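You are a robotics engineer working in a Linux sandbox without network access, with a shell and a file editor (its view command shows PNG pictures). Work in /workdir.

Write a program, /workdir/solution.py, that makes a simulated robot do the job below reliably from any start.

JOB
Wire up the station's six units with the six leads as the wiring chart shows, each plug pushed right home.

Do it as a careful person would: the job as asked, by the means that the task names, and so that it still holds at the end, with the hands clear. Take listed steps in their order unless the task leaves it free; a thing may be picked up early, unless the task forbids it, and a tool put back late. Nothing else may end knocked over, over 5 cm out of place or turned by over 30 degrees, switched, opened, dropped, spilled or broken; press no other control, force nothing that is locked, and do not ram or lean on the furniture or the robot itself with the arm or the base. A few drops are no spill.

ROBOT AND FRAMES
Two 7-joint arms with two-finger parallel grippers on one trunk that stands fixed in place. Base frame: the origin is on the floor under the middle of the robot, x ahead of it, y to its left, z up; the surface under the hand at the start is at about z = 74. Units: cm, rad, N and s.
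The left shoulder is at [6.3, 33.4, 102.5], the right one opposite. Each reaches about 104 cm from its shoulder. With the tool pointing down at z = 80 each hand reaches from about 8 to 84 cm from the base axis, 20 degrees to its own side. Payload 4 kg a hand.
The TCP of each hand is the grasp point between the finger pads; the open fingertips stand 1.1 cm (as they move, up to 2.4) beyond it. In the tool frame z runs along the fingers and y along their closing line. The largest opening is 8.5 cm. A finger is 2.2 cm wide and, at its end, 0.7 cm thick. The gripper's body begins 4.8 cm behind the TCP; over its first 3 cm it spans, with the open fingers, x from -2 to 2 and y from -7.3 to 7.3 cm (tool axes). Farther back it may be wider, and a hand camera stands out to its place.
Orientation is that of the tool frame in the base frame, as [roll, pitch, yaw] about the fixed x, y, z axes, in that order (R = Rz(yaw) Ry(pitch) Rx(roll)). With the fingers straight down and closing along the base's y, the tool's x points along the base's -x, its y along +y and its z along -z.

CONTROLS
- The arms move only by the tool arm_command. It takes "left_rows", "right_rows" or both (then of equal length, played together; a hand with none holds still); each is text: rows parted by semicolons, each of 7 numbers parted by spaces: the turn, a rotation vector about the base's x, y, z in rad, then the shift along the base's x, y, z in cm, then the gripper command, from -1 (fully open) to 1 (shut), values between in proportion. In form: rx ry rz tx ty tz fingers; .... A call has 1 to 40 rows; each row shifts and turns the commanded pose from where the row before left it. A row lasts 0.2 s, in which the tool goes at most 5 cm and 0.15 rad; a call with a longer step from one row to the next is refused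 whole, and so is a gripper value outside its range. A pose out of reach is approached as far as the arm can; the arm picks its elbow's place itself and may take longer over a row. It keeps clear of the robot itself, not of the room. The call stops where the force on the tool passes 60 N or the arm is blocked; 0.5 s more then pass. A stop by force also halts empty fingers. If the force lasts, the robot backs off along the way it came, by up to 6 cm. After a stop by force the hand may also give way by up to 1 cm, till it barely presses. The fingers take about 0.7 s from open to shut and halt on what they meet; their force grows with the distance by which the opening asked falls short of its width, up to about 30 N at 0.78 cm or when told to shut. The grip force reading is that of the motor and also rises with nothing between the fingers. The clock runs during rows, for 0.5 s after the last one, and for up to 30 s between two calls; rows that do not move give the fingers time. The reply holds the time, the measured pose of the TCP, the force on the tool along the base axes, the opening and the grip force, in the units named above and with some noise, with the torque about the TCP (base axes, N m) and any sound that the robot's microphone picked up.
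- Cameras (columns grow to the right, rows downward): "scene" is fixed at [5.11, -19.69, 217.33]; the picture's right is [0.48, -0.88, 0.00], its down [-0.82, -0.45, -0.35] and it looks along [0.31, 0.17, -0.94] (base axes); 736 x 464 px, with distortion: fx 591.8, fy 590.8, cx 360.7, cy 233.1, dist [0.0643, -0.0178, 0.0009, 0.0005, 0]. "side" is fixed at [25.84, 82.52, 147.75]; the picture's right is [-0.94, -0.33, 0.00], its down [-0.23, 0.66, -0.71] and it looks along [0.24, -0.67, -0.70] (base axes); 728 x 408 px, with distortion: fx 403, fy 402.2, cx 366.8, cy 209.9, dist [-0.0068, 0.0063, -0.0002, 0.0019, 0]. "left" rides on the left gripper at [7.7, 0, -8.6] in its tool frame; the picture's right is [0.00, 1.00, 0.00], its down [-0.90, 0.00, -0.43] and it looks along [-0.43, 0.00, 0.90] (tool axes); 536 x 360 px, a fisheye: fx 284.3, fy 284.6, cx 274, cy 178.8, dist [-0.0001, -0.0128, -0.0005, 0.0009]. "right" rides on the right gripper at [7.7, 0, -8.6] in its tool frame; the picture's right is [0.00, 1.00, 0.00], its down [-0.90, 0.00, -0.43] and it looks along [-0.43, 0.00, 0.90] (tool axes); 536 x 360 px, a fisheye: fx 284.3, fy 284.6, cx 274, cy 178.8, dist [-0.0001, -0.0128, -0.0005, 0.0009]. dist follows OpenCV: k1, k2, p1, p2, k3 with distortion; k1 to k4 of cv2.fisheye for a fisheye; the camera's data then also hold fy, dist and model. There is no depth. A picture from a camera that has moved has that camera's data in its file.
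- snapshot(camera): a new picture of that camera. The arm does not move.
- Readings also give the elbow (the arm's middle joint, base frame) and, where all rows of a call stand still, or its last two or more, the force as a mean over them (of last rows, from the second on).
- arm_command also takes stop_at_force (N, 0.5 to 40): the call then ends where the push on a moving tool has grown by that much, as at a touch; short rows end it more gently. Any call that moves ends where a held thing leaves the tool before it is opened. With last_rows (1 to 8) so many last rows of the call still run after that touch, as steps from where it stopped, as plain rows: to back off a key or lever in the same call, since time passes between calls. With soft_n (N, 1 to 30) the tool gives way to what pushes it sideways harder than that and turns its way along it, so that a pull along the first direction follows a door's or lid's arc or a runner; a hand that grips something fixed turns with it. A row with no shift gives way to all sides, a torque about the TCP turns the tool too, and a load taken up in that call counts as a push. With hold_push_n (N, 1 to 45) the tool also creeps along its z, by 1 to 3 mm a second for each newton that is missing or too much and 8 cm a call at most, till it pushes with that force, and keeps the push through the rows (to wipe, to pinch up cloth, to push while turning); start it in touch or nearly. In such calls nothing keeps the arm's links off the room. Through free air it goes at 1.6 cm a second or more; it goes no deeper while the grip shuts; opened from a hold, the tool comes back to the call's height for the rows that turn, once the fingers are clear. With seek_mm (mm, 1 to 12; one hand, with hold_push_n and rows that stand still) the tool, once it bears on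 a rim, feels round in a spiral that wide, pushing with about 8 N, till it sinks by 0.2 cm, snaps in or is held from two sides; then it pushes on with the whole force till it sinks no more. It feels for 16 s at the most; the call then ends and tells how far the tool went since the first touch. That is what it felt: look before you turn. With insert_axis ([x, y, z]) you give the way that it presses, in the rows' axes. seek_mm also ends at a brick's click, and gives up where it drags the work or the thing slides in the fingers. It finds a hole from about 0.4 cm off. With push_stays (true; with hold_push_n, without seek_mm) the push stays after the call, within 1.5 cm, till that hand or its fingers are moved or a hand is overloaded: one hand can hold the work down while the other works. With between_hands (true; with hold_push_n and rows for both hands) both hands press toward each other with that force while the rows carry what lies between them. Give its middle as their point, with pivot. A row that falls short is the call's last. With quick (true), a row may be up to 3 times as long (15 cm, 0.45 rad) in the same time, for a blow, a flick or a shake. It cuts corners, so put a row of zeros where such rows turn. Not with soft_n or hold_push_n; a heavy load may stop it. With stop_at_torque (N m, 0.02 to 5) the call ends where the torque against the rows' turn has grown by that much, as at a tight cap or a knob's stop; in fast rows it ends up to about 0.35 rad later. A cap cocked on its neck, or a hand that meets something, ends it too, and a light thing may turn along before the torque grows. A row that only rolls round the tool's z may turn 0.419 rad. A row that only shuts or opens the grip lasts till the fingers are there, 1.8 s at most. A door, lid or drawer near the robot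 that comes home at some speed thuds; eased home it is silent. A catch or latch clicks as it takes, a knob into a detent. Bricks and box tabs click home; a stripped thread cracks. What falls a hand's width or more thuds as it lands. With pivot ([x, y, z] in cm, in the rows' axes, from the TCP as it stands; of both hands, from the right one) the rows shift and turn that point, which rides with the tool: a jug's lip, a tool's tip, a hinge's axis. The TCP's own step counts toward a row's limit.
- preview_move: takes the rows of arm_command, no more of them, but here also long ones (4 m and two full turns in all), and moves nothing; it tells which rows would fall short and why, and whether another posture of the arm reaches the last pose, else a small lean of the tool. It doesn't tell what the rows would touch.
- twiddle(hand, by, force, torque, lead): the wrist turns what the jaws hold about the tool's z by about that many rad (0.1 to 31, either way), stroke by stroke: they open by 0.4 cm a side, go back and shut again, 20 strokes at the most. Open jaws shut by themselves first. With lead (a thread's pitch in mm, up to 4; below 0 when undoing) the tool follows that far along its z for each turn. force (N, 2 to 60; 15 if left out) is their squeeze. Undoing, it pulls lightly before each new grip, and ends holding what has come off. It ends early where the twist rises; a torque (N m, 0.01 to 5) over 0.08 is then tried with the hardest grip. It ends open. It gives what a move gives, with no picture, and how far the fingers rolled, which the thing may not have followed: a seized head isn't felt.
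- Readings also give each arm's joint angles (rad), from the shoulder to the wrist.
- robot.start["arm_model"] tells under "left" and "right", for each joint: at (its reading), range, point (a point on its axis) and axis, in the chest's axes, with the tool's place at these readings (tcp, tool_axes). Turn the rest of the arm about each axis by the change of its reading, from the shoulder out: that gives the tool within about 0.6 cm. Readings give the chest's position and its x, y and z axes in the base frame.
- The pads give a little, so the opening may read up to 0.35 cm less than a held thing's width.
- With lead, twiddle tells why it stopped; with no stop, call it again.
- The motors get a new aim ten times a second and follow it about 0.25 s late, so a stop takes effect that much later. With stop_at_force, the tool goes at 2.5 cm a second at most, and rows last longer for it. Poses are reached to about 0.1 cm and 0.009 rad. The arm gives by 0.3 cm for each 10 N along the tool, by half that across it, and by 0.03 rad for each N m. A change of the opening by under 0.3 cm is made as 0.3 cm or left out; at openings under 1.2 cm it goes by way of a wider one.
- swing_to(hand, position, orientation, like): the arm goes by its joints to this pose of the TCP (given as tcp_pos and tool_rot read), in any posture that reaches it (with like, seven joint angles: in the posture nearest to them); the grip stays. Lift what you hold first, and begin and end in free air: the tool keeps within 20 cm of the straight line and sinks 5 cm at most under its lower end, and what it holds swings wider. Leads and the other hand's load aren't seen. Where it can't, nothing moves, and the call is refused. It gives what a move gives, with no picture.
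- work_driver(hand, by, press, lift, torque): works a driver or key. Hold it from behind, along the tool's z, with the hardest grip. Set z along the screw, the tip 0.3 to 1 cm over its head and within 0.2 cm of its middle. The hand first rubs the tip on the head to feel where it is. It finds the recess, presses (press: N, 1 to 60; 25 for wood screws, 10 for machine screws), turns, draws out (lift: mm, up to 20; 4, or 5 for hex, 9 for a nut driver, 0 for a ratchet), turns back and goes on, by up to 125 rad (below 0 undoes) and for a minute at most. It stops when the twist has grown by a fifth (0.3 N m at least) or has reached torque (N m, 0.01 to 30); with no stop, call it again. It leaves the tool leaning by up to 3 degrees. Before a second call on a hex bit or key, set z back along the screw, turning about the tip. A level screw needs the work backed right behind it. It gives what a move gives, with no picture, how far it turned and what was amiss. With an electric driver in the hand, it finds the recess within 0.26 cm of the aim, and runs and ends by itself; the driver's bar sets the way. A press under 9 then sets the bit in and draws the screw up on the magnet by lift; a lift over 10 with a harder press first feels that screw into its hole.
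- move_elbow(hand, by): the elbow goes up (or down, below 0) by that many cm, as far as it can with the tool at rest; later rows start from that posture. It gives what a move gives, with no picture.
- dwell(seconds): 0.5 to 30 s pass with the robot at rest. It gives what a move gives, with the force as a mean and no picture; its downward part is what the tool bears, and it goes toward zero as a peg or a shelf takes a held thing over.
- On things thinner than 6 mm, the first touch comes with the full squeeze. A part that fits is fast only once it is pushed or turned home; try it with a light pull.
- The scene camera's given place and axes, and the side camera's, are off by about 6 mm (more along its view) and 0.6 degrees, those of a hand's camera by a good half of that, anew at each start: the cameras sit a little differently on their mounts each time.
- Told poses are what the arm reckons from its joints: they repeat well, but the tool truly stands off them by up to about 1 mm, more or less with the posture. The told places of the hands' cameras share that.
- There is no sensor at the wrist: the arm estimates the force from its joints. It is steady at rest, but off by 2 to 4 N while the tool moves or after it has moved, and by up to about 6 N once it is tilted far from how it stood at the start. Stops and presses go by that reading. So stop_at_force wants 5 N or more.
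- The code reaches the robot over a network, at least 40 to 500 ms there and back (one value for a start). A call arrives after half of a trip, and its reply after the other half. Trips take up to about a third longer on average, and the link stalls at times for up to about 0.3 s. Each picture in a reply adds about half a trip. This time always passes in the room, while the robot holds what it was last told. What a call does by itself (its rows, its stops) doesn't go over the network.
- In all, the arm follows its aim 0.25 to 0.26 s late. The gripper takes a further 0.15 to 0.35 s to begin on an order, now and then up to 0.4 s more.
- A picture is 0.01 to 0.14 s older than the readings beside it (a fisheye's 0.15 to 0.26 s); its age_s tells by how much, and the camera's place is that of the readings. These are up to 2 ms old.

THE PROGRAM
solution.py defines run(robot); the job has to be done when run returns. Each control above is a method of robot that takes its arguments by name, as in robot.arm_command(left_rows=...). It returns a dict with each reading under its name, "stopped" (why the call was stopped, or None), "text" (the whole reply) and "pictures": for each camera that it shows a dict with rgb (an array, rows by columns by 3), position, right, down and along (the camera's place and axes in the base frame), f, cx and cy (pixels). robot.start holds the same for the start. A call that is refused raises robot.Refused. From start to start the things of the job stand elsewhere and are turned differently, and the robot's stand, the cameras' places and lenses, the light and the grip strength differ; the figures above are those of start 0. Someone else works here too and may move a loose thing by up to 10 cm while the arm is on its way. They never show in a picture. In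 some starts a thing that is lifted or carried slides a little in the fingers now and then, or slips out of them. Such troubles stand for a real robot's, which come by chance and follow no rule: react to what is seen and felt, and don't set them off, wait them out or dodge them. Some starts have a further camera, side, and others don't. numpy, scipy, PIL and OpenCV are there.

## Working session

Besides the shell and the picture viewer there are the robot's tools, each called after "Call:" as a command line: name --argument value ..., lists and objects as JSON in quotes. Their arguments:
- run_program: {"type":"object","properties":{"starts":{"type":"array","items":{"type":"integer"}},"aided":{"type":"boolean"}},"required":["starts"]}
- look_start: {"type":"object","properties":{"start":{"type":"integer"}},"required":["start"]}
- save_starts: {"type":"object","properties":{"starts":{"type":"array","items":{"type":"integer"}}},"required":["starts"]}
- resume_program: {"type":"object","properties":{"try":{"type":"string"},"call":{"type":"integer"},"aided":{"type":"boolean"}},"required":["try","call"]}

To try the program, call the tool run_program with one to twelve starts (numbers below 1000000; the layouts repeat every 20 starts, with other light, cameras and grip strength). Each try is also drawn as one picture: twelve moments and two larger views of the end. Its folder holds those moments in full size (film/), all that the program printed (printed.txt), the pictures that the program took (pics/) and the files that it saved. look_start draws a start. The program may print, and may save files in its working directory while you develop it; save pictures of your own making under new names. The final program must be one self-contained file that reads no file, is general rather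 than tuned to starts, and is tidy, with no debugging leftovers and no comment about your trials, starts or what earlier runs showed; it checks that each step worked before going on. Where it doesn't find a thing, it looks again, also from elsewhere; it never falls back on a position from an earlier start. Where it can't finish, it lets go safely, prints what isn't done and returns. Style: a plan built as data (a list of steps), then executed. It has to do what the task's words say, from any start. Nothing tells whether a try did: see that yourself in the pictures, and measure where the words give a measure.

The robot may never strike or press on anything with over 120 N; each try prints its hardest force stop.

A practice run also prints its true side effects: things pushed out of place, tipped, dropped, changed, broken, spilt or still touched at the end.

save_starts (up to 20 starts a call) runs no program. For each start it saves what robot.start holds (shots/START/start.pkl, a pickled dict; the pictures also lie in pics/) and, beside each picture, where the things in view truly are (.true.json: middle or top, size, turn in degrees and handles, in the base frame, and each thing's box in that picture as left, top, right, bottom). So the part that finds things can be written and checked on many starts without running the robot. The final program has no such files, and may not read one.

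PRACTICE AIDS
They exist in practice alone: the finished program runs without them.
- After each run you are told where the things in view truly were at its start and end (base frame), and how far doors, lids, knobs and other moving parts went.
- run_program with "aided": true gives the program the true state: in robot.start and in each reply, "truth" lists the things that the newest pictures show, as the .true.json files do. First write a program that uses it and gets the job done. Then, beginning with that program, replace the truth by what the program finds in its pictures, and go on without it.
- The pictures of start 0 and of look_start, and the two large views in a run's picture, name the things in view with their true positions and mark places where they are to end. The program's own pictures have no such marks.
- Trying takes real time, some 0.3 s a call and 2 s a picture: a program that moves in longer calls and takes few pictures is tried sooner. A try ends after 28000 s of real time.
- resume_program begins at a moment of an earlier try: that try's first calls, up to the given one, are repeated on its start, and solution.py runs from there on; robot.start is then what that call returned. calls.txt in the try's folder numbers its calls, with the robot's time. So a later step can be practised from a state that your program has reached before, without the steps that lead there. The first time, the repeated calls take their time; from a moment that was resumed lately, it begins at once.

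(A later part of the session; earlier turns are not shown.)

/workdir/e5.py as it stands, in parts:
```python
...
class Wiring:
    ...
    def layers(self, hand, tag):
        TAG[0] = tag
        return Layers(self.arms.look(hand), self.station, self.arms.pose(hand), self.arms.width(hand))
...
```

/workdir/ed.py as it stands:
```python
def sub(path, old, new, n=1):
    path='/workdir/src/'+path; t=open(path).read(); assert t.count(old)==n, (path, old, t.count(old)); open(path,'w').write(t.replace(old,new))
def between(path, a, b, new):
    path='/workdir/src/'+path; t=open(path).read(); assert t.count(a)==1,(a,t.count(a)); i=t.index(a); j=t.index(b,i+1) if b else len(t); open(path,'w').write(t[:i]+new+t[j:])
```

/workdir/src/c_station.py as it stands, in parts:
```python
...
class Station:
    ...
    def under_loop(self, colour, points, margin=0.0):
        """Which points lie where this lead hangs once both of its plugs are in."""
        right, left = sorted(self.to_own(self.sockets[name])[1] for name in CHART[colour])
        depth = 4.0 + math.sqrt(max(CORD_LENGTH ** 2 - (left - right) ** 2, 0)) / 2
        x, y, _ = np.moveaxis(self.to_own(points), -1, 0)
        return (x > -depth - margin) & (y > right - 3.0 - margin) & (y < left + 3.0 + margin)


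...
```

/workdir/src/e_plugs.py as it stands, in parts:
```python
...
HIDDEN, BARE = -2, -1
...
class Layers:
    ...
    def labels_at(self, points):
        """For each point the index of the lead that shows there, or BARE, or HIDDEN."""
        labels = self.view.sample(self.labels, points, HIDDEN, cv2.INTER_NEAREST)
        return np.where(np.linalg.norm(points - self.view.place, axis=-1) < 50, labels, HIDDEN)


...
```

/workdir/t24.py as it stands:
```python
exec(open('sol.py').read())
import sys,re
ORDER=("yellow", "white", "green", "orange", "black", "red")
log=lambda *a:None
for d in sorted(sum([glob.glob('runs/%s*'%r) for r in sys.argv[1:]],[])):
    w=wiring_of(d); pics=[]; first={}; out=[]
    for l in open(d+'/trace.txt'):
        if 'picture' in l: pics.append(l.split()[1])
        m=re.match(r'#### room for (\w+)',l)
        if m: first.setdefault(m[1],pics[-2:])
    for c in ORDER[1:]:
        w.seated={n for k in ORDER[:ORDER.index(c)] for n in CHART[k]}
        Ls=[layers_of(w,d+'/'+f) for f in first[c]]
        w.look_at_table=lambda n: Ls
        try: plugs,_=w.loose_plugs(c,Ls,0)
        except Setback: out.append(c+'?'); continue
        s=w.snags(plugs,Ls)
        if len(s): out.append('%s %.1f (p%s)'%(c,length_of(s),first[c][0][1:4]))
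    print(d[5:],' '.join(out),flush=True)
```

```bash
cd /workdir && cat src/a_head.py src/b_view.py src/c_station.py src/z_dev.py
```

```text
"""Wires up the station: six leads, twelve plugs, found and checked with the hand cameras.

The wiring chart is the list CHART. make_plan() turns it into a list of steps, run() executes them.
Lengths are in cm, angles in rad. The station's own frame has its origin on the table below the middle
of the units' front faces, x into the units, y to the left and z up.
"""
import contextlib
import functools
import itertools
import math
from collections import namedtuple

import cv2
import numpy as np
from scipy import ndimage
from scipy.optimize import least_squares, minimize
from scipy.spatial.distance import cdist
from scipy.spatial.transform import Rotation

# ---------------------------------------------------------------- the job and its parts

CHART = {
    "yellow": (("CAMERA", "NET"), ("SWITCH", "1")),
    "white": (("SWITCH", "3"), ("INTERFACE", "NET")),
    "red": (("SUPPLY", "12 V"), ("INTERFACE", "DC")),
    "green": (("INTERFACE", "TOOL"), ("DRIVER", "DATA")),
    "orange": (("SUPPLY", "24 V"), ("DRIVER", "DC")),
    "black": (("DRIVER", "STOP"), ("STOP LAMP", "IN")),
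}

# A plug's body, its nose (length, width, height) and the mouth of its socket (width, height).
Kind = namedtuple("Kind", "round length width height nose mouth")
NET = Kind(False, 2.8, 1.5, 1.4, (1.1, 1.17, 0.8), (1.35, 1.0))
DATA = Kind(False, 3.0, 1.7, 1.1, (0.8, 1.2, 0.45), (1.4, 0.65))
POWER = Kind(True, 3.1, 1.2, 1.2, (0.8, 0.55, 0.55), (0.7, 0.7))
JACK = Kind(True, 2.7, 1.1, 1.1, (1.35, 0.35, 0.35), (0.5, 0.5))
KINDS = {"yellow": NET, "white": NET, "red": POWER, "green": DATA, "orange": POWER, "black": JACK}
COLOURS = list(KINDS)
SLEEVE = 1.1  # length of the strain relief behind a plug's body
CORD = 0.4  # thickness of a cord
CORD_LENGTH = 27.0

# A unit's middle (y), width, depth, height, the height of a lens or lamp on it, and its colour.
Unit = namedtuple("Unit", "y width depth height knob colour")
UNITS = {
    "CAMERA": Unit(38.0, 7.0, 6.0, 8.5, 2.2, (0.95, 0.95, 0.95)),
    "SWITCH": Unit(24.0, 13.0, 7.5, 7.5, 0.0, (0.35, 0.35, 0.37)),
    "INTERFACE": Unit(6.5, 14.0, 8.0, 8.0, 0.0, (0.4, 0.45, 0.8)),
    "SUPPLY": Unit(-9.5, 10.0, 10.0, 8.0, 0.0, (1.3, 1.3, 1.28)),
    "DRIVER": Unit(-25.0, 13.0, 8.0, 7.5, 0.0, (0.3, 0.65, 0.45)),
    "STOP LAMP": Unit(-38.5, 6.0, 6.0, 7.5, 2.6, (1.3, 1.1, 0.35)),
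}
# Each socket's kind and its place (y) from the middle of its unit.
SOCKETS = {
    ("CAMERA", "NET"): (NET, 0.0),
    ("SWITCH", "1"): (NET, 4.0), ("SWITCH", "2"): (NET, 0.0), ("SWITCH", "3"): (NET, -4.0),
    ("INTERFACE", "NET"): (NET, 4.3), ("INTERFACE", "DC"): (POWER, 0.0), ("INTERFACE", "TOOL"): (DATA, -4.3),
    ("SUPPLY", "12 V"): (POWER, 2.3), ("SUPPLY", "24 V"): (POWER, -2.3),
    ("DRIVER", "DATA"): (DATA, 4.0), ("DRIVER", "DC"): (POWER, 0.0), ("DRIVER", "STOP"): (JACK, -4.0),
    ("STOP LAMP", "IN"): (JACK, 0.0),
}
SOCKET_HEIGHT = 4.0
ROW_END = 42.7  # from the middle of the row to the outer feet
TABLE_Z = 74.0  # the table's rough height; the true one is measured
TABLE_COLOUR = np.array([0.82, 1.0, 1.12], np.float32)  # colours are taken relative to the table's

HANDS = ("left", "right")
SIDE = {"left": 1, "right": -1}
X, Y, Z = np.eye(3)


class Setback(Exception):
    """Something did not work out; the step can be tried again. sort tells which remedy suits."""

    def __init__(self, message, sort="missed"):
        super().__init__(message)
        self.sort = sort


def turn(axis, angle):
    return Rotation.from_rotvec(np.asarray(axis, float) * angle).as_matrix()


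def tool_axes(yaw, tilt, lean=0.0):
    """Fingers down, hand camera behind them; tilt swings the fingers forward, lean to the left."""
    return turn(Z, yaw) @ turn(X, lean) @ turn(Y, -tilt) @ np.diag([-1.0, 1.0, -1.0])


def yaw_of(axes):
    return math.atan2(-axes[1, 0], -axes[0, 0])


def wrap(angle):
    return (angle + math.pi) % math.tau - math.pi


def ahead(yaw):
    return np.array([math.cos(yaw), math.sin(yaw), 0.0])


# ---------------------------------------------------------------- pictures

class View:
    """A hand camera's picture: fisheye geometry, and colours balanced to the table's."""

    def __init__(self, picture, mount=None):
        u, _, v = np.linalg.svd(np.array([picture["right"], picture["down"], picture["along"]], float))
        self.told_axes, self.told_place = u @ v, np.array(picture["position"], float)
        self.focal = np.array([picture["f"], picture.get("fy", picture["f"])])
        self.centre = np.array([picture["cx"], picture["cy"]])
        self.dist = np.array(picture["dist"], float)
        self.set_mount(np.zeros(6) if mount is None else mount)
        rgb = np.asarray(picture["rgb"], np.float32)
        red, green, blue = np.moveaxis(cv2.GaussianBlur(rgb, (0, 0), 1.0), -1, 0)
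        table = (green > 1.05 * red) & (blue > green) & (blue < 1.3 * green) & (green > 60)
        self.image = rgb / (np.median(rgb[table], 0) if table.sum() > 500 else 150 * TABLE_COLOUR) * TABLE_COLOUR
        self.size = np.array(rgb.shape[1::-1])

    def set_mount(self, mount):
        """mount: how far the camera is off its told pose; a shift and a turn in its own axes."""
        self.place = self.told_place + mount[:3] @ self.told_axes
        self.axes = Rotation.from_rotvec(mount[3:]).as_matrix() @ self.told_axes

    def bend(self, angle):
        a, k = angle * angle, self.dist
        return 1 + a * (k[0] + a * (k[1] + a * (k[2] + a * k[3])))

    def pixel(self, points):
        q = (np.asarray(points, float) - self.place) @ self.axes.T
        radius = np.hypot(q[..., 0], q[..., 1]) + 1e-9
        angle = np.minimum(np.arctan2(radius, q[..., 2]), 1.6)
        return q[..., :2] * (angle * self.bend(angle) / radius)[..., None] * self.focal + self.centre

    def ray(self, pixels):
        m = (np.asarray(pixels, float) - self.centre) / self.focal
        radius = np.hypot(m[..., 0], m[..., 1]) + 1e-9
        angle = radius
        for _ in range(5):
            angle = radius / self.bend(angle)
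        return np.concatenate([m * (np.sin(angle) / radius)[..., None], np.cos(angle)[..., None]], -1) @ self.axes

    def on_level(self, pixels, z):
        ray = self.ray(pixels)
        return self.place + ray * ((z - self.place[2]) / np.minimum(ray[..., 2], -0.05))[..., None]

    def shows(self, points, margin=6):
        pixels = self.pixel(points)
        inside = ((pixels > margin) & (pixels < self.size - margin)).all(-1)
        return inside & (np.linalg.norm(pixels - self.centre, axis=-1) < 1.02 * self.focal[0] - margin)

    def sample(self, layer, points, outside=0.0, blend=cv2.INTER_LINEAR):
        """The layer's values at a 2-D array of points."""
        pixels = self.pixel(points).astype(np.float32)
        return cv2.remap(layer, pixels[..., 0], pixels[..., 1], blend, borderValue=(outside,) * 3)


def grid(origin, first, second, steps_first, steps_second):
    return origin + steps_first[:, None, None] * first + steps_second[None, :, None] * second


def tint(colours):
    """Warmth, greenness and brightness, scaled so that 1 is a clear difference."""
    red, green, blue = np.moveaxis(np.asarray(colours, np.float32), -1, 0)
    total = red + green + blue + 0.15
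    return np.stack([8 * (red - blue) / total, 6 * (2 * green - red - blue) / total, 1.5 * np.log(total)], -1)


# ---------------------------------------------------------------- the station

class Station:
    """The row of units: its frame, and where each socket was measured."""

    def __init__(self, x, y, yaw, z=TABLE_Z):
        self.origin, self.yaw, self.axes = np.array([x, y, z], float), yaw, turn(Z, yaw)
        self.sockets = {name: self.to_base([0.0, UNITS[name[0]].y + y, SOCKET_HEIGHT])
                        for name, (_, y) in SOCKETS.items()}

    def to_base(self, points):
        return self.origin + np.asarray(points, float) @ self.axes.T

    def to_own(self, points):
        return (np.asarray(points, float) - self.origin) @ self.axes

    def under_loop(self, colour, points, margin=0.0):
        """Which points lie where this lead hangs once both of its plugs are in."""
        right, left = sorted(self.to_own(self.sockets[name])[1] for name in CHART[colour])
        depth = 4.0 + math.sqrt(max(CORD_LENGTH ** 2 - (left - right) ** 2, 0)) / 2
        x, y, _ = np.moveaxis(self.to_own(points), -1, 0)
        return (x > -depth - margin) & (y > right - 3.0 - margin) & (y < left + 3.0 + margin)


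def find_station(views):
    """Slides a coloured model of the row over the table. Returns the best place and how well it fits."""
    points, colours = [], []
    for unit in UNITS.values():
        for y in unit.y + np.linspace(-1, 1, 7) * (unit.width / 2 - 0.4):
            top = [((x, y, unit.height), unit.colour) for x in np.linspace(0.4, unit.depth - 0.8, 4)]
            front = [((0, y, z), 0.7 * np.array(unit.colour)) for z in (0.5, 1.5, unit.height - 0.6)]
            for point, colour in top + front + [((x, y, 0), 0.85 * TABLE_COLOUR) for x in (-0.5, -1.5)]:
                points.append(point)
                colours.append(colour)
    points, colours = np.array(points) + TABLE_Z * Z, tint(colours)
    layers = [tint(view.image) for view in views]

    def fit(poses):
        cos, sin = np.cos(poses[:, 2:]), np.sin(poses[:, 2:])
        placed = np.stack([poses[:, :1] + cos * points[:, 0] - sin * points[:, 1],
                           poses[:, 1:2] + sin * points[:, 0] + cos * points[:, 1],
                           np.broadcast_to(points[:, 2], (len(poses), len(points)))], -1)
        return np.mean([np.exp(-((view.sample(layer, placed, 9.0) - colours) ** 2).sum(-1)).mean(-1)
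                        for view, layer in zip(views, layers)], 0)

    poses = np.array([(x, y, yaw) for x in np.arange(40, 86, 2.0) for y in np.arange(-36, 30, 2.0)
                      for yaw in np.arange(-3, 4) * 0.08])
    best = poses[np.concatenate([fit(part) for part in np.array_split(poses, 10)]).argmax()]
    simplex = best + np.vstack([np.zeros(3), np.diag([1.0, 1.0, 0.03])])
    result = minimize(lambda pose: -fit(pose[None])[0], best, method="Nelder-Mead",
                      options={"initial_simplex": simplex, "xatol": 0.01, "fatol": 1e-3})
    return Station(*result.x), -result.fun


def find_mouth(view, station, name, reach):
    """Looks for a socket's dark mouth in its pale frame. Returns its pixel, or None."""
    kind, place, step = SOCKETS[name][0], station.sockets[name], 0.05
    if not view.shows(place, 15):
        return None
    across, up = np.arange(-18, 19) * step, np.arange(-16, 17) * step
    y, z = np.meshgrid(across, up, indexing="ij")
    if kind.round:
        outside = np.hypot(y, z) - kind.mouth[0] / 2
    else:
        outside = np.maximum(abs(y) - kind.mouth[0] / 2, abs(z) - kind.mouth[1] / 2)
    pattern = np.clip(0.5 + outside / 0.2, 0, 1).astype(np.float32)
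    extra = round(reach / step)
    points = grid(place, station.axes[:, 1], Z, np.arange(-18 - extra, 19 + extra) * step,
                  np.arange(-16 - extra, 17 + extra) * step)
    patch = view.sample(view.image[..., 1:].mean(-1), points)
    match = cv2.matchTemplate(patch, pattern, cv2.TM_CCOEFF_NORMED)
    i, j = np.unravel_index(match.argmax(), match.shape)
    if match[i, j] < 0.8 or not (0 < i < 2 * extra and 0 < j < 2 * extra):
        return None
    di, dj = [(a - c) / (2 * (a - 2 * b + c) - 1e-9) for a, b, c in (match[i - 1:i + 2, j], match[i, j - 1:j + 2])]
    return view.pixel(place + step * ((i + di - extra) * station.axes[:, 1] + (j + dj - extra) * Z))


def calibrate(station, views):
    """Fits the station, its sockets and both cameras' mounts to the socket mouths that the views show.

    Returns the station, the mounts, and the sockets that were seen at least twice where the fit puts them.
    """
    names, mounts = list(SOCKETS), {}
    slack = np.concatenate([[5.0, 5.0, 0.2, 0.02], np.tile([0.4] * 3 + [0.007] * 3, 2),
                            np.tile([0.03, 0.06, 0.03], len(names))])
    first = np.concatenate([station.origin[:2], [station.yaw, station.origin[2]], np.zeros(len(slack) - 4)])

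    def apply(change):
        values = first + change
        fitted = Station(*values[:4])
        for name, offset in zip(names, values[16:].reshape(-1, 3)):
            fitted.sockets[name] += fitted.axes @ offset
        for hand, mount in zip(HANDS, values[4:16].reshape(2, 6)):
            mounts[hand] = mount
            for view in views[hand]:
                view.set_mount(mount)
        return fitted

    def errors(change):
        fitted = apply(change)
        return np.array([view.pixel(fitted.sockets[name]) - pixel for view, name, pixel in marks]).reshape(-1, 2)

    change = np.zeros(len(slack))
    for reach in (1.5, 0.4):
        station = apply(change)
        marks = [(view, name, find_mouth(view, station, name, reach)) for hand in HANDS for view in views[hand]
                 for name in names if np.linalg.norm(station.sockets[name] - view.place) < 33]
        marks = [mark for mark in marks if mark[2] is not None]
        change = least_squares(lambda values: np.concatenate([2 * errors(values).ravel(), values / slack]),
                               change, x_scale=slack, loss="soft_l1").x
    good = [mark[1] for mark, error in zip(marks, errors(change)) if np.linalg.norm(error) < 1.5]
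    return apply(change), mounts, {name for name in names if good.count(name) >= 2}


# ---- DEV helpers
import pickle, time, traceback
class TimeUp(Exception): pass
_N = [0]; TAG = ['']; _LOG = open('trace.txt', 'w') if __name__ != 'sol' else None
def trace(arms, parts, options):
    r = arms.reply
    extra = [l[:150] for l in r['text'].split('\n') if not any(l.startswith(k) for k in ('left_', 'right_', 'chest', 't:', 'left joints', 'right joints'))]
    for h, p in parts.items():
        _LOG.write('t=%.1f %s n=%d d=%s o=%.2f %s -> %s %s F %s T %s w %.2f gf %.1f J %s %s\n' % (r['t'], h, len(p), np.sum(p, 0).round(2).tolist(), arms.opening[h], options or '', r[h+'_tcp_pos'], r[h+'_tool_rot'], r[h+'_ft_force'], r[h+'_ft_torque'], r[h+'_grip_width'], r[h+'_grasp_force'], np.round(r[h+'_joint angles'], 1).tolist(), extra))
    _LOG.flush()
TRUTH = [None]
def keep(arms, h, r):
    p = dict(r['pictures'][h]); p['tcp'], p['tool'] = arms.pose(h); p['width'] = arms.width(h); p['truth'] = r.get('truth'); p['mount'] = arms.mount[h].copy(); p['hand'] = h; p['t'] = arms.reply['t']
    p['poses'] = {k: arms.pose(k) for k in HANDS}
    TRUTH[0] = r.get('truth')
    name = 'p%03d_%s_%s.pkl' % (_N[0], h, TAG[0]); _N[0] += 1
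    _LOG.write('   picture %s\n' % name)
    pickle.dump(p, open(name, 'wb'))

def log(*a): print(*a, file=_LOG, flush=True) if _LOG else print(*a)
def mark(s): print(s, end=' ', flush=True)
def truth_of(plug):
    ts = [t for t in TRUTH[0] or [] if t['name'] == plug.colour+' plug']
    if not ts: return ''
    t = min(ts, key=lambda t: np.linalg.norm(plug.place-t['centre']))
    return 'err %s yaw %.2f pitch %.2f tilt %s size %s' % (((plug.place-t['centre']) @ turn(Z, plug.yaw)).round(2), wrap(plug.yaw-math.radians(t['yaw']+90)), plug.pitch, t.get('tilt'), t['size'])
```

```bash
cd /workdir && cat src/e_plugs.py src/f_grasps.py
```

```text
# ---------------------------------------------------------------- finding plugs

# Hue (degrees) and strength of each lead's colour, as it differs from the table's.
HUES = {"yellow": (14, 1.2), "orange": (-5, 1.25), "red": (-21, 1.0), "green": (84, 0.48), "white": (-2, 0.44)}
HIDDEN, BARE = -2, -1
CELL = 0.2  # the spacing of points at which the table is looked at


class Layers:
    """For each lead, how much of each pixel it covers; and which pixels show the table top at all.

    With gloss, grey counts as black: seen from straight above, a black plug is mostly highlight.
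    """

    def __init__(self, view, station, solids, gloss=False):
        image = cv2.GaussianBlur(view.image, (0, 0), 0.6)
        light = image.sum(-1) / TABLE_COLOUR.sum()
        red, green, blue = np.moveaxis(image - light[..., None] * TABLE_COLOUR, -1, 0)
        warm, lush = red - blue, green - (red + blue) / 2
        hue, strength = np.degrees(np.arctan2(lush, warm)), np.hypot(warm, lush) / (light + 0.05)
        lit = light > 0.3
        bare = (strength < 0.12) & (light > 0.35)
        self.view, (self.open, inland) = view, open_view(view, station, solids, bare)
        cores = {"green": (hue > 50) & (hue < 130) & (strength > 0.27) & lit,
                 "yellow": (hue > 5) & (hue < 35) & (strength > 0.55) & lit,
                 "orange": (hue > -13) & (hue <= 5) & (strength > 0.55) & lit,
                 "red": (hue > -45) & (hue <= -13) & (strength > 0.55) & (light > 0.2)}
        plain = inland & ~ndimage.binary_dilation(np.any(list(cores.values()), 0), iterations=2)
        ground = cv2.GaussianBlur(np.where(bare, light, 0), (0, 0), 12) + 1e-3
        ground /= cv2.GaussianBlur(bare.astype(np.float32), (0, 0), 12) + 1e-3
        cores["white"] = (warm > 0.2 * ground) & (light > 1.08 * ground) & plain
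        dark_line = light < 0.64 * np.minimum(cv2.morphologyEx(light, cv2.MORPH_CLOSE, np.ones((7, 7))), ground)
        grey = gloss * (light < 0.9 * ground) * np.minimum(strength / 0.27, 1)
        cores["black"] = ((light < 0.52 * ground) & (strength > 0.08) | dark_line | (grey > 0.7)) & plain
        gaps = np.array([ndimage.distance_transform_edt(~ndimage.binary_opening(cores[colour], np.ones((1, 2))))
                         for colour in COLOURS])
        self.owner = np.where(gaps.min(0) <= 3.5, gaps.argmin(0), BARE)
        self.cover = {}
        for index, colour in enumerate(COLOURS):
            if colour == "black":
                cover = np.maximum((0.78 - light / ground) / 0.42, grey)
            else:
                angle, full = HUES[colour]
                cover = (warm * math.cos(math.radians(angle)) + lush * math.sin(math.radians(angle))) / (full * ground)
            self.cover[colour] = np.where(self.owner == index, np.clip(cover, 0, 1.2), 0).astype(np.float32)
        self.anything = np.max(list(self.cover.values()), 0)
        self.labels = np.where(self.open, np.where(self.anything > 0.3, self.owner, BARE), HIDDEN).astype(np.float32)

    def labels_at(self, points):
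        """For each point the index of the lead that shows there, or BARE, or HIDDEN."""
        labels = self.view.sample(self.labels, points, HIDDEN, cv2.INTER_NEAREST)
        return np.where(np.linalg.norm(points - self.view.place, axis=-1) < 50, labels, HIDDEN)


def leads_within(pictures, station, colour):
    """For each lead, the points of the table that it covers where the lead of this colour hangs."""
    spots = grid(station.to_base([0, 0, CORD / 2]), *station.axes.T[:2],
                 np.arange(-20, -1.5, CELL), np.arange(-50, 50, CELL))
    spots = spots[station.under_loop(colour, spots)]
    seen = [layers.labels_at(spots) for layers in pictures]
    return {other: max((spots[labels == index] for labels in seen), key=len) for index, other in enumerate(COLOURS)}


def length_of(points):
    """How much cord it takes to cover these points of the table."""
    return len(points) * CELL ** 2 / CORD


def corners(low, high):
    return np.array([(x, y, z) for x in (low[0], high[0]) for y in (low[1], high[1]) for z in (low[2], high[2])])


def edge_points(box, count):
    """Points along the edges of a box that is given by its eight corners."""
    return np.concatenate([np.linspace(box[i], box[i | bit], count) for i in range(8) for bit in (1, 2, 4)
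                           if not i & bit])


def unit_boxes():
    """The units and what stands on them, as (low, high) corners in the station's frame."""
    boxes = []
    for unit in UNITS.values():
        boxes.append(((0, unit.y - unit.width / 2, 0), (unit.depth, unit.y + unit.width / 2, unit.height)))
        if unit.knob:
            boxes.append(((2.0, unit.y - 1.5, unit.height), (5.5, unit.y + 1.5, unit.height + unit.knob)))
    return np.array(boxes, float)


def fingertip(opening):
    """How far the fingertips stand beyond the TCP; they swing on a linkage."""
    return math.sqrt(5.72 ** 2 - (opening / 2 - 0.53) ** 2) - 3.27


def finger_boxes(opening):
    """The fingers and their linkage, as (low, high) corners in the tool's frame."""
    half, tip = opening / 2, fingertip(opening)
    one = [((-1.1, half, tip - 1.9), (1.1, half + 0.8, tip)),
           ((-1.1, half, tip - 3.8), (1.1, half + 1.4, tip - 1.9)),
           ((-1.95, half, tip - 6.0), (1.95, half + 1.6, tip - 3.8)),
           ((-1.4, half, tip - 6.0), (1.4, half + 3.2, tip - 4.3)),
           ((-1.4, half, tip - 4.3), (1.4, half + 2.4, tip - 3.5)),
           ((-1.95, 0.6, -7.5), (1.95, half + 1.6, tip - 6.0))]
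    return np.array(one + [((a[0], -b[1], a[2]), (b[0], -a[1], b[2])) for a, b in one])


def tip_corners(opening):
    boxes = finger_boxes(opening)
    return np.concatenate([corners(*boxes[0]), corners(*boxes[len(boxes) // 2])])


def hand_boxes(opening):
    """Fingers, knuckles, body and camera, as (low, high) corners in the tool's frame."""
    knuckles = max(6.0, opening / 2 + 3.1)
    return np.concatenate([finger_boxes(opening),
                           [((-1.95, -knuckles, -8.5), (1.95, knuckles, fingertip(opening) - 6.0)),
                            ((-3.8, -4.3, -14.0), (3.8, 4.3, -7.1)), ((4.0, -2.5, -12.0), (10.0, 2.5, -7.0))]])


def open_view(view, station, solids, bare):
    """The pixels that show the table or its rim, hidden by none of the solids; and those well inside the rim."""
    hidden = np.zeros(view.size[::-1], np.uint8)
    for solid in solids:
        points = edge_points(solid, 6)
        points = points[(points - view.place) @ view.axes[2] > 0]
        if len(points) > 2:
            cv2.fillConvexPoly(hidden, cv2.convexHull(view.pixel(points).round().astype(np.int32)), 1)
    pixels = np.stack(np.meshgrid(*map(np.arange, view.size)), -1)
    spots = station.to_own(view.on_level(pixels, station.origin[2]))[..., :2]
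    shown = spots[..., 0] < np.where(abs(spots[..., 1]) < ROW_END, 0.0, 14.0)
    shown &= np.linalg.norm(pixels - view.centre, axis=-1) < 1.02 * view.focal[0]
    shown &= ~ndimage.binary_dilation(hidden, iterations=2) & (pixels[..., 1] < view.size[1] - 25)
    table = ndimage.binary_opening(bare & shown, np.ones((3, 3)), iterations=4)
    if not table.any():
        raise Setback("the picture shows no table")
    coarse = spots[::4, ::4]
    beyond = outside_by(np.concatenate([spots[table][::7], [(5, ROW_END), (5, -ROW_END)]]), coarse.reshape(-1, 2))
    beyond = cv2.resize(beyond.reshape(coarse.shape[:2]), tuple(view.size))
    return shown & (beyond < 3.0), beyond < -0.4


class Plug(namedtuple("Plug", "colour place yaw pitch roll score")):
    """A plug's pose: the middle of its body, and where its nose points."""

    @property
    def kind(self):
        return KINDS[self.colour]

    @property
    def axes(self):
        return turn(Z, self.yaw) @ turn(Y, -self.pitch) @ turn(X, self.roll)


def plug_parts(kind):
    """The corners of a plug's body, sleeve and nose, in its own frame (x toward the nose)."""
    angles = np.arange(12) * math.tau / 12
    circle = np.stack([np.cos(angles), np.sin(angles)], 1) * 0.505
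    section = circle if kind.round else np.array([(-0.5, -0.5), (-0.5, 0.5), (0.5, 0.5), (0.5, -0.5)])

    def prism(*slices):
        return np.array([(x, y, z) for x, shape in slices for y, z in shape])

    half, body, nose = kind.length / 2, section * (kind.width, kind.height), section * kind.nose[1:]
    return (prism((-half, body), (half, body)), prism((-half, circle * 0.8), (-half - SLEEVE, circle * 0.6)),
            prism((half, nose), (half + kind.nose[0], nose)))


def outside_by(outline, pixels):
    """How far each pixel lies outside the convex hull of the outline's points (below 0: inside)."""
    hull = outline[cv2.convexHull(outline.astype(np.float32), returnPoints=False)[:, 0]]
    sides = np.roll(hull, -1, 0) - hull
    normals = np.stack([sides[:, 1], -sides[:, 0]], 1) / (np.linalg.norm(sides, axis=1, keepdims=True) + 1e-9)
    return (pixels @ normals.T - (hull * normals).sum(1)).max(1)


class Patch:
    """The pixels round a plug in one picture, to which its silhouette is fitted."""

    def __init__(self, layers, plug, margin):
        self.view, self.parts, self.white = layers.view, plug_parts(plug.kind), plug.colour == "white"
        outlines = self.outlines(plug)
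        reach = margin * self.view.focal[0] / np.linalg.norm(plug.place - self.view.place) + 2
        every = np.concatenate(outlines)
        low = np.clip(every.min(0) - reach, 0, self.view.size).astype(int)
        high = np.clip(every.max(0) + reach, 0, self.view.size).astype(int)
        pixels = np.stack(np.meshgrid(*map(np.arange, low, high)), -1).reshape(-1, 2)
        middle = self.view.pixel(plug.place)
        rear = self.view.pixel(plug.place - plug.axes[:, 0] * (plug.kind.length / 2 + SLEEVE - 0.2))
        pixels = pixels[(outside_by(every, pixels) < reach) & ((pixels - rear) @ (middle - rear) > 0)]
        owner = layers.owner[pixels[:, 1], pixels[:, 0]]
        foreign = (owner != COLOURS.index(plug.colour)) & (layers.anything[pixels[:, 1], pixels[:, 0]] > 0.25)
        usable = layers.open[pixels[:, 1], pixels[:, 0]] & ~foreign
        if self.white:
            usable &= (outside_by(outlines[2], pixels) > 1.5) | (outside_by(outlines[0], pixels) < 0.5)
        self.share = usable.mean() if len(usable) else 0.0
        self.pixels = pixels[usable]
        self.seen = layers.cover[plug.colour][self.pixels[:, 1], self.pixels[:, 0]]
        inner = self.seen[self.drawn(plug) > 0.9]
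        self.level = np.percentile(inner, 60) if len(inner) > 5 else 0.0
        self.seen = np.clip(self.seen / max(self.level, 0.5) * 1.5 - 0.2, 0, 1)

    def outlines(self, plug):
        axes = plug.axes
        return [self.view.pixel(plug.place + part @ axes.T) for part in self.parts]

    def drawn(self, plug):
        body, sleeve, _ = self.outlines(plug)
        gap = np.minimum(outside_by(body, self.pixels), outside_by(sleeve, self.pixels))
        return 0.5 - 0.5 * np.tanh(gap / 1.2)

    def overlap(self, plug):
        drawn = self.drawn(plug)
        return np.minimum(drawn, self.seen).sum() / (np.maximum(drawn, self.seen).sum() + 1e-6)


def fit_plug(plug, pictures, free=(0, 1, 3), margins=(0.9, 0.5)):
    """Moves a plug until its silhouette fits the pictures. free: which of x, y, z, yaw, pitch, roll may change."""
    free, slack = list(free), np.array([3.0, 3.0, 0.5, 1.0, 0.2, 0.3])[list(free)]
    first = np.array([*plug.place, plug.yaw, plug.pitch, plug.roll])

    def posed(change):
        pose = first.copy()
        pose[free] += change
        return plug._replace(place=pose[:3], yaw=wrap(pose[3]), pitch=pose[4], roll=pose[5])

    change, patches = np.zeros(len(free)), []
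    for margin in margins:
        patches = [Patch(layers, posed(change), margin) for layers in pictures]
        patches = [patch for patch in patches if patch.share > 0.33 and len(patch.pixels) > 60]
        if not patches:
            return plug._replace(score=0.0)

        def misfit(values):
            return np.concatenate([patch.drawn(posed(values)) - patch.seen for patch in patches] + [values / slack])

        change = least_squares(misfit, change, x_scale=slack, max_nfev=15, xtol=1e-3, ftol=1e-3).x
    return posed(change)._replace(score=min(patch.overlap(posed(change)) for patch in patches))


def cord_behind(layers, plug):
    """How surely a cord leaves the plug at its rear end (0 to 1)."""
    end = plug.place - ahead(plug.yaw) * (plug.kind.length / 2 + SLEEVE)
    fan = np.array([[end - ahead(plug.yaw + angle) * distance for angle in np.linspace(-0.9, 0.9, 25)]
                    for distance in (0.5, 1.0, 1.5, 2.0, 2.5)])
    return np.clip(2.5 * layers.view.sample(layers.cover[plug.colour], fan).max(1), 0, 1).mean()


def fit_either_way(plug, pictures, **options):
    """Fits a plug of which it is not known which end is its nose."""
    trials = [fit_plug(plug._replace(place=plug.place + 0.2 * ahead(way), yaw=way), pictures, **options)
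              for way in (plug.yaw, wrap(plug.yaw + math.pi))]
    return max(trials, key=lambda trial: trial.score + 0.3 * max(cord_behind(layers, trial) for layers in pictures))


def find_plugs(layers, station, colour):
    """The plugs of one lead that lie on the table in this picture, the clearest first."""
    kind, step = KINDS[colour], 0.15
    points = grid(station.to_base([0, 0, kind.height / 2]), station.axes[:, 0], station.axes[:, 1],
                  np.arange(-36, 14, step), np.arange(-70, 70, step))
    near = np.linalg.norm(points - layers.view.place, axis=-1) < 55
    cover = layers.view.sample(layers.cover[colour] * layers.open, points) * near
    smooth = cv2.GaussianBlur(np.minimum(cover, 0.8), (0, 0), 0.55 / step)
    peaks = np.argwhere((smooth == ndimage.maximum_filter(smooth, round(3 / step))) & (smooth > 0.3))
    found = []
    for i, j in sorted(peaks, key=lambda peak: -smooth[tuple(peak)])[:12]:
        window = np.s_[max(i - 16, 0):i + 17, max(j - 16, 0):j + 17]
        weights = np.maximum(smooth[window] - 0.7 * smooth[i, j], 0).ravel()
        spots = points[window].reshape(-1, 3)
        axis = np.linalg.eigh(np.cov(spots[:, :2].T, aweights=weights))[1][:, 1]
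        middle, yaw = np.average(spots, 0, weights), math.atan2(axis[1], axis[0])
        best = fit_either_way(Plug(colour, middle, yaw, 0.0, 0.0, 0.0), [layers])
        if best.score > 0.6 and all(np.linalg.norm(best.place - other.place) > 1.5 for other in found):
            found.append(best)
    return sorted(found, key=lambda plug: -plug.score)


# ---------------------------------------------------------------- planning grasps

@functools.lru_cache(maxsize=None)
def hand_points(opening):
    """Points on the hand's surface, in the tool's frame."""
    points = []
    for low, high in hand_boxes(opening):
        steps = [np.linspace(a, b, math.ceil((b - a) / 1.1) + 1) for a, b in zip(low, high)]
        box = np.stack(np.meshgrid(*steps), -1).reshape(-1, 3)
        points.append(box[((box == low) | (box == high)).any(1)])
    return np.concatenate(points)


def gap_to_boxes(points, boxes):
    """The least distance from the points to the boxes, or to the room under them."""
    points = points[points[:, 2] < boxes[:, 1, 2].max() + 1.0, None]
    beyond = np.maximum((boxes[:, 0] - points) * (1, 1, 0), points - boxes[:, 1])
    return np.linalg.norm(np.maximum(beyond, 0), axis=-1).min(initial=99.0)


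def raised(pose, height):
    return pose[0] + height * Z, pose[1]


class Grasp(namedtuple("Grasp", "hand pose opening plug cost")):
    """A hand's pose at a plug, with the plug as it lies once the fingers have shut on it."""

    def carrying(self, place, axes):
        """The hand's pose that brings the plug to this place and these axes."""
        rotation = axes @ self.plug.axes.T
        return place + rotation @ (self.pose[0] - self.plug.place), rotation @ self.pose[1]


def body_grasps(plug, table_z):
    """All ways to take a plug by its body from above, the best first."""
    kind, grasps = plug.kind, []
    for tilt, lean, height, back, slack in itertools.product(
            (0.1, 0.0, 0.2, 0.3), (0.0, 0.1, -0.1, 0.2, -0.2, 0.3, -0.3), (0.1, 0.45), (0.5, 0.9, 0.2), (1.4, 0.8)):
        rise = 0.0 if kind.round else kind.width / 2 * math.sin(abs(lean))
        held = plug._replace(place=plug.place + rise * Z, roll=plug.roll + lean)
        axes, opening = tool_axes(plug.yaw, tilt + plug.pitch, held.roll), kind.width + slack
        middle = plug.place - back * plug.axes[:, 0]
        tips = np.concatenate([tip_corners(opening), tip_corners(kind.width)])
        above = max((table_z + height - middle[2] - (tips @ axes[2]).min()) / -axes[2, 2],
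                    fingertip(kind.width) - kind.height / 2)
        bite = fingertip(kind.width) - above - rise
        if bite > (0.12 if kind.round else 0.5 - kind.height / 2):
            cost = (2 * abs(tilt - 0.1) + (3 if kind.round else 5) * abs(lean) + abs(back - 0.5) + 0.5 * (1.4 - slack)
                    + (4.0 if kind.round else 2.0) * max(0.35 - bite, 0.0))
            grasps.append(Grasp(None, (middle - above * axes[:, 2], axes), opening, held, cost))
    return sorted(grasps, key=lambda grasp: grasp.cost)


def sleeve_grasp(plug, lean, table_z):
    """A leaning grasp just behind a plug's body, by which it can be rolled."""
    axes, opening = tool_axes(plug.yaw, 0.0, lean), 1.6
    middle = plug.place - (plug.kind.length / 2 + 1.35) * ahead(plug.yaw)
    above = (table_z + 0.05 - middle[2] - (tip_corners(opening) @ axes[2]).min()) / -axes[2, 2]
    return Grasp(None, (middle - above * axes[:, 2], axes), opening, plug, 0.0)


def cord_grasps(plug, spots, table_z):
    """All ways to take a lead at the spots (place, direction, thickness), so as to move the plug."""
    grasps = []
    for (place, direction, thickness), way, skew, tilt in itertools.product(
            spots, (0, math.pi), (0.0, 0.4, -0.4, 0.8, -0.8), (0.0, 0.35)):
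        yaw = wrap(direction + way + skew)
        axes, opening = tool_axes(yaw, tilt), (thickness + 1.1) / math.cos(skew) + 2.2 * abs(math.tan(skew))
        tcp = place - (fingertip(opening) * axes[:, 2] + (0.7 if tilt else 0.0) * axes[:, 0])
        tcp[2] = table_z - 0.08 - (tip_corners(opening) @ axes[2]).min()
        distance = np.linalg.norm((place - plug.place)[:2])
        cost = (0.25 * abs(distance - 2.8) + 1.5 * abs(skew) + 2 * tilt + 0.2 * abs(yaw)
                + (0.5 if math.cos(yaw - plug.yaw) < 0 else 0.0))
        if abs(yaw) < 2.4:
            grasps.append(Grasp(None, (tcp, axes), opening, plug, cost))
    return grasps


class Clutter:
    """A map of the table round one lead: how far each spot is from this lead, from others, and from thick things.

    With two close pictures of the same place (stereo), a spot counts as taken only if both have the same lead at
    some height above it.
    """

    STEP = 0.15

    def __init__(self, pictures, station, plug, stereo):
        self.station, self.plug, reach = station, plug, 20 if stereo else 36
        self.corner = np.array([-34.0, station.to_own(plug.place)[1] - reach, 0.0])
        self.spots = grid(station.to_base(self.corner), station.axes[:, 0], station.axes[:, 1],
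                          np.arange(0, 46, self.STEP), np.arange(0, 2 * reach, self.STEP))
        self.own, foreign = np.zeros((2, *self.spots.shape[:2]), bool)
        for height in (4.0, 3.5, 3.0, 2.5, 2.0, 1.5, 1.15, 0.85, 0.55, 0.25) if stereo else (0.3,):
            labels = np.array([layers.labels_at(self.spots + height * Z) for layers in pictures])
            lead = labels.max(0)
            taken, unseen = lead > BARE, lead == HIDDEN
            if stereo:
                taken &= ((labels == lead) | (labels == HIDDEN) & (height < 1.0)).all(0)
            self.own |= taken & (lead == COLOURS.index(plug.colour))
            foreign |= taken & (lead != COLOURS.index(plug.colour))
        along, across, _ = np.moveaxis((self.spots - plug.place) @ turn(Z, plug.yaw), -1, 0)
        half = plug.kind.length / 2
        self.on_plug = (abs(across) < plug.kind.width / 2 + 0.4) & (along > -half - 0.3) & (along < half + 1.6)
        rest = foreign | self.own & ~self.on_plug
        thick = ndimage.binary_opening(rest, iterations=3)
        masks = {"foreign": foreign | unseen, "other": rest | unseen, "thick": thick | unseen,
                 "any": foreign | self.own | unseen}
        self.distance = {name: ndimage.distance_transform_edt(~np.pad(mask[1:-1, 1:-1], 1, constant_values=True))
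                         * self.STEP for name, mask in masks.items()}

    def room(self, sort, points):
        """How far each point is from the nearest thing of that sort."""
        cells = ((self.station.to_own(points) - self.corner)[..., :2] / self.STEP).round().astype(int)
        cells = np.clip(cells, 0, np.array(self.own.shape) - 1)
        return self.distance[sort][cells[..., 0], cells[..., 1]]

    def cord_spots(self, reach):
        """Places on the lead near the plug, each with the lead's direction and thickness there."""
        cells, spots = self.spots[self.own & ~self.on_plug], []
        distances = np.linalg.norm((cells - self.plug.place)[:, :2], axis=1)
        left = cells[np.argsort(distances)][:np.sum(distances < reach)]
        while len(left):
            middle = cells[np.linalg.norm(cells - left[0], axis=1) < 0.7].mean(0)
            near = cells[np.linalg.norm(cells - middle, axis=1) < 1.2]
            left = left[np.linalg.norm(left - left[0], axis=1) > 0.8]
            if len(near) > 20:
                spreads, axes = np.linalg.eigh(np.cov(near[:, :2].T))
                if spreads[1] > 3 * spreads[0] and spreads[1] > 0.25:
                    spots.append((middle, math.atan2(axes[1, 1], axes[0, 1]), math.sqrt(12 * spreads[0])))
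        return spots


def finger_zones(grasp):
    """Points under the open fingertips, and points between them."""
    place, axes = grasp.pose
    tip, along, half = place + fingertip(grasp.opening) * axes[:, 2], np.linspace(-1.1, 1.1, 12), grasp.opening / 2
    under = half + np.linspace(0, 0.75, 5)
    return (grid(tip, axes[:, 0], axes[:, 1], along, np.concatenate([under, -under])),
            grid(tip, axes[:, 0], axes[:, 1], along, np.linspace(-half, half, 21)))


def body_is_free(grasp, clutter):
    """Whether the fingers can shut on the plug's body and catch nothing else."""
    under, between = finger_zones(grasp)
    plug, kind = grasp.plug, grasp.plug.kind
    top = np.linspace(-0.4, 0.4, 17)[:, None] * kind.length * plug.axes[:, 0] + plug.place
    if clutter.room("foreign", top).min() == 0:
        return False
    if under[..., 2].min() > clutter.station.origin[2] + CORD:
        return min(clutter.room("thick", under).min(), clutter.room("thick", between).min()) > 0.1
    return clutter.room("other", under).min() > 0.2 and clutter.room("foreign", between).min() > 0


def crowding(grasp, clutter):
    """What it costs that a grasp on a cord comes down on something, or catches another lead too."""
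    under, between = finger_zones(grasp)
    return (8 * max(0.45 - clutter.room("any", under).min(), 0) + 4 * (clutter.room("thick", under).min() == 0)
            + 5 * (clutter.room("foreign", between).min() == 0))
```

```bash
cd /workdir && cat src/d_arms.py; cat tr.py; cat crop.py; cat build.py
```

```text
# ---------------------------------------------------------------- the arms

FULL_OPENING = 8.5
TOUCH = 7  # N, the force that ends a careful move
CAMERA = np.array([7.6, 0.0, -8.6])  # the hand camera's place in the tool's frame
WRIST = 31.0  # from the TCP back to the wrist's centre
# With the wrist turned over like this, the last joint is in the middle of its range when the hand faces ahead.
POSTURE = [-0.7, 0.35, -0.95, 1.6, -2.85, -1.3, -0.3]


class Arms:
    """Moves the hands through poses (place, axes), and keeps track of what they were last told."""

    def __init__(self, robot):
        self.robot, self.reply, self.sounds = robot, robot.start, ""
        self.aim = {hand: self.pose(hand) for hand in HANDS}
        self.opening = {hand: FULL_OPENING for hand in HANDS}
        self.mount = {hand: np.zeros(6) for hand in HANDS}
        chest, axes = np.array(self.reply["chest position"]), np.array(self.reply["chest axes"])
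        self.shoulder = {hand: chest + self.reply["arm_model"][hand]["point"][1] @ axes for hand in HANDS}

    def pose(self, hand):
        return (np.array(self.reply[hand + "_tcp_pos"], float),
                Rotation.from_euler("xyz", self.reply[hand + "_tool_rot"]).as_matrix())

    def width(self, hand):
        return self.reply[hand + "_grip_width"]

    def listen(self, reply):
        self.sounds += " ".join(line for line in reply["text"].splitlines() if line.startswith("heard"))
        return reply

    def heard(self, sound):
        """Whether this sound has come since it was last asked for."""
        came, self.sounds = sound in self.sounds, self.sounds.replace(sound, "")
        return came

    def in_posture(self, hand):
        joints = self.reply[hand + "_joint angles"]
        return joints[5] < 0 and abs(joints[6]) < 2.0

    def reach_to_spare(self, hand, pose):
        distance = np.linalg.norm(pose[0] - WRIST * pose[1][:, 2] - self.shoulder[hand])
        return min(distance - 25.0, 72.5 - distance)

    def can_follow(self, hand, *poses):
        rows = self.text(hand, self.rows(hand, poses, 100.0, 0.5))
        return "fall short" not in self.robot.preview_move(**{hand + "_rows": rows})["text"]

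    def swing(self, hand, place):
        """Goes to the working posture, fingers down and facing ahead."""
        self.reply = self.robot.swing_to(hand=hand, position=[float(value) for value in place],
                                         orientation=[math.pi, 0.0, math.pi], like=POSTURE)
        self.aim[hand] = self.pose(hand)

    def rows(self, hand, poses, step=4.0, spin=0.13):
        """Rows that lead through the poses. A wide turn goes by way of facing ahead, within the wrist's range."""
        path, rows = [self.aim[hand]], []
        for place, axes in poses:
            yaws = yaw_of(path[-1][1]), yaw_of(axes)
            if abs(yaws[0] - yaws[1]) > 2.8:
                path.append(((path[-1][0] + place) / 2, tool_axes(np.mean(yaws), 0.1)))
            path.append((place, axes))
        for (place, axes), (next_place, next_axes) in zip(path, path[1:]):
            shift, twist = next_place - place, Rotation.from_matrix(next_axes @ axes.T).as_rotvec()
            count = max(1, math.ceil(max(np.linalg.norm(shift) / step, np.linalg.norm(twist) / spin)))
            rows += [np.concatenate([twist, shift]) / count] * count
        return rows

    def text(self, hand, rows):
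        fingers = 1 - 2 * self.opening[hand] / FULL_OPENING
        return "; ".join(" ".join("%.5f" % value for value in (*row, fingers)) for row in rows)

    def send(self, rows, **options):
        """Plays the rows of one or both hands. Returns why they were stopped, or None."""
        count = max(map(len, rows.values()))
        rows = {hand: list(part) + [np.zeros(6)] * (count - len(part)) for hand, part in rows.items()}
        for first in range(0, count, 40):
            parts = {hand: part[first:first + 40] for hand, part in rows.items()}
            self.reply = self.listen(self.robot.arm_command(
                **{hand + "_rows": self.text(hand, part) for hand, part in parts.items()}, **options))
            trace(self, parts, options)  # DEV
            for hand, part in parts.items():
                place, axes = self.aim[hand]
                for row in part:
                    place, axes = place + row[3:], Rotation.from_rotvec(row[:3]).as_matrix() @ axes
                astray = hand + " hand out of reach" in self.reply["text"]
                self.aim[hand] = self.pose(hand) if self.reply["stopped"] or astray else (place, axes)
            if self.reply["stopped"]:
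                return self.reply["stopped"]
        return None

    def move(self, hand, *poses, step=4.0, spin=0.13, **options):
        return self.send({hand: self.rows(hand, poses, step, spin)}, **options)

    def creep(self, hand, *poses, step=0.5):
        """Moves until something resists. Returns whether it did.

        The force reading jumps when the arm sets off, so a touch counts once it has come twice at one place.
        """
        for pose in poses:
            touches = []
            while self.move(hand, pose, step=step, stop_at_force=TOUCH):
                touches.append(self.pose(hand)[0])
                again = len(touches) > 1 and np.linalg.norm(touches[-1] - touches[-2]) < 0.7
                if again or len(touches) > 2 or "as was asked" not in self.reply["text"]:
                    return True
        return False

    def reach(self, hand, pose, step=2.0):
        """Goes to a pose in free air, and makes up for what the hand then stands off it."""
        for _ in range(3):
            stopped = self.send({hand: self.rows(hand, [pose], step) + [np.zeros(6)]})
            place, axes = self.pose(hand)
            if np.linalg.norm(place - pose[0]) < 0.12 and Rotation.from_matrix(axes @ pose[1].T).magnitude() < 0.02:
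                return
            self.aim[hand] = place, axes
            if stopped:
                break
        if np.linalg.norm(place - pose[0]) > 0.25:
            raise Setback("the %s hand does not get there" % hand)

    def rest(self, hand, rows=1, **options):
        return self.send({hand: [np.zeros(6)] * rows}, **options)

    def grip(self, hand, opening):
        self.opening[hand] = opening
        return self.rest(hand)

    def look(self, hand):
        picture = self.listen(self.robot.snapshot(camera=hand))
        keep(self, hand, picture)  # DEV
        return View(picture["pictures"][hand], self.mount[hand])


def camera_pose(place, yaw, tilt):
    """The hand's pose that brings its camera to this place."""
    axes = tool_axes(yaw, tilt)
    return place - axes @ CAMERA, axes
import sys,re,signal
signal.signal(signal.SIGPIPE, signal.SIG_DFL)
for f in sys.argv[1:]:
    print('=====',f)
    for l in open(f+'/trace.txt'):
        l=l.rstrip().replace('np.float64','')
        if l.startswith('t='):
            ex=l[l.index(' J ')+3:].split('] ',1)[1]
            ex=re.sub(r"'stops so far[^']*'(, )?","",ex)
            if ex not in ('[]',) and 'seek_mm' not in l: print('    ',l[:18],re.search(r'F \[[^]]*\]',l)[0],re.search(r'w [-\d.]+',l)[0],re.sub(r"; the commanded pose [^'\"]*.s line[^\"]*|; the commanded pose[^']*|stopped in | \(\w+ hand\)|on the tool changed by as much as was asked","",ex)[:110])
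        elif 'picture' in l: print(l.split()[1][1:4],end=' ')
        else: print(re.sub(r' +',' ',l)[:150])
# crop.py dir size n...: crops round the latest inspected plug, or the TCP for hand pictures
exec(open('sol.py').read())
import sys
d='runs/'+sys.argv[1]; R=int(sys.argv[2]); ims=[];names=[]
for n in map(int,sys.argv[3:]):
    f=glob.glob(d+'/p%03d_*.pkl'%n)[0]; v=load(f)
    if 'over' in f or 'aside' in f:
        k=max(int(g[-6:-3]) for g in glob.glob(d+'/plug*.pk') if int(g[-6:-3])<=n+1); c=v.pixel(pickle.load(open(d+'/plug%03d.pk'%k,'rb'))[0][1])
    elif 'seated' in f: c=v.pixel(v.place-21*Z+3*X)
    else: c=v.pixel(v.p['tcp']+2*v.p['tool'][:,2])
    c=c.astype(int); im=np.pad(v.p['rgb'],((R,R),(R,R),(0,0)))[c[1]:c[1]+2*R,c[0]:c[0]+2*R]
    ims.append(im[::-1,::-1,::-1].copy()); names.append(f.split('/')[-1][:-4])
cv2.imwrite('v.png',mont(ims,5,140/R,names))
import sys,glob,re
files=sorted(glob.glob('/workdir/src/*.py'))
final='final' in sys.argv
out=''
for f in files:
    if final and 'z_dev' in f: continue
    t=open(f).read().rstrip()+'\n\n\n'
    if final: t=''.join(l for l in t.splitlines(True) if not l.rstrip().endswith('# DEV'))
    out+=t
for f in sys.argv[1:]:
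    if f!='final': out+=open(f).read()
open('/workdir/solution.py','w').write(out.rstrip()+'\n')
compile(out,'solution.py','exec'); print(len(out.splitlines()),'lines')
```

```bash
cd /workdir && cat > /tmp/e.py <<'EOF'
from ed import *
sub('e_plugs.py','''    spots = spots[station.under_loop(colour, spots)]
    seen = [layers.labels_at(spots) for layers in pictures]
''','''    seen = [np.where(station.under_loop(colour, spots), layers.labels_at(spots), HIDDEN) for layers in pictures]
''')
EOF
PYTHONPATH=. python3 /tmp/e.py && (timeout 550 python3 t24.py 024 010_start2 > /tmp/a.txt 2>&1 & timeout 550 python3 t24.py 025 010_start3 > /tmp/b.txt 2>&1; wait; cat /tmp/a.txt /tmp/b.txt)
```

```text
010_start21 
010_start22 white 1.9 (p058) black 2.5 (p182)
010_start23 
010_start25 red 12.3 (p104)
010_start28 
010_start29 
024_start40 
024_start41 
024_start42 white 6.6 (p040) black 2.5 (p111)
024_start43 
024_start44 
024_start45 red 13.3 (p104)
024_start46 
024_start47 red 5.5 (p139)
024_start48 
024_start49 
024_start50 
024_start51 black 4.2 (p082)
010_start30 
010_start31 black 3.6 (p082)
010_start34 
010_start35 
010_start36 
010_start39 black 1.2 (p083)
025_start52 
025_start53 
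025_start54 
025_start55 
025_start56 
025_start57 white 6.6 (p040)
025_start58 
025_start59 black 1.8 (p082)
025_start60 red 14.4 (p116)
025_start62 white 7.7 (p045) black 2.4 (p099)
025_start67 red 8.2 (p129)
025_start68 
```

```bash
cd /workdir && python3 build.py
```

```text
1554 lines
```

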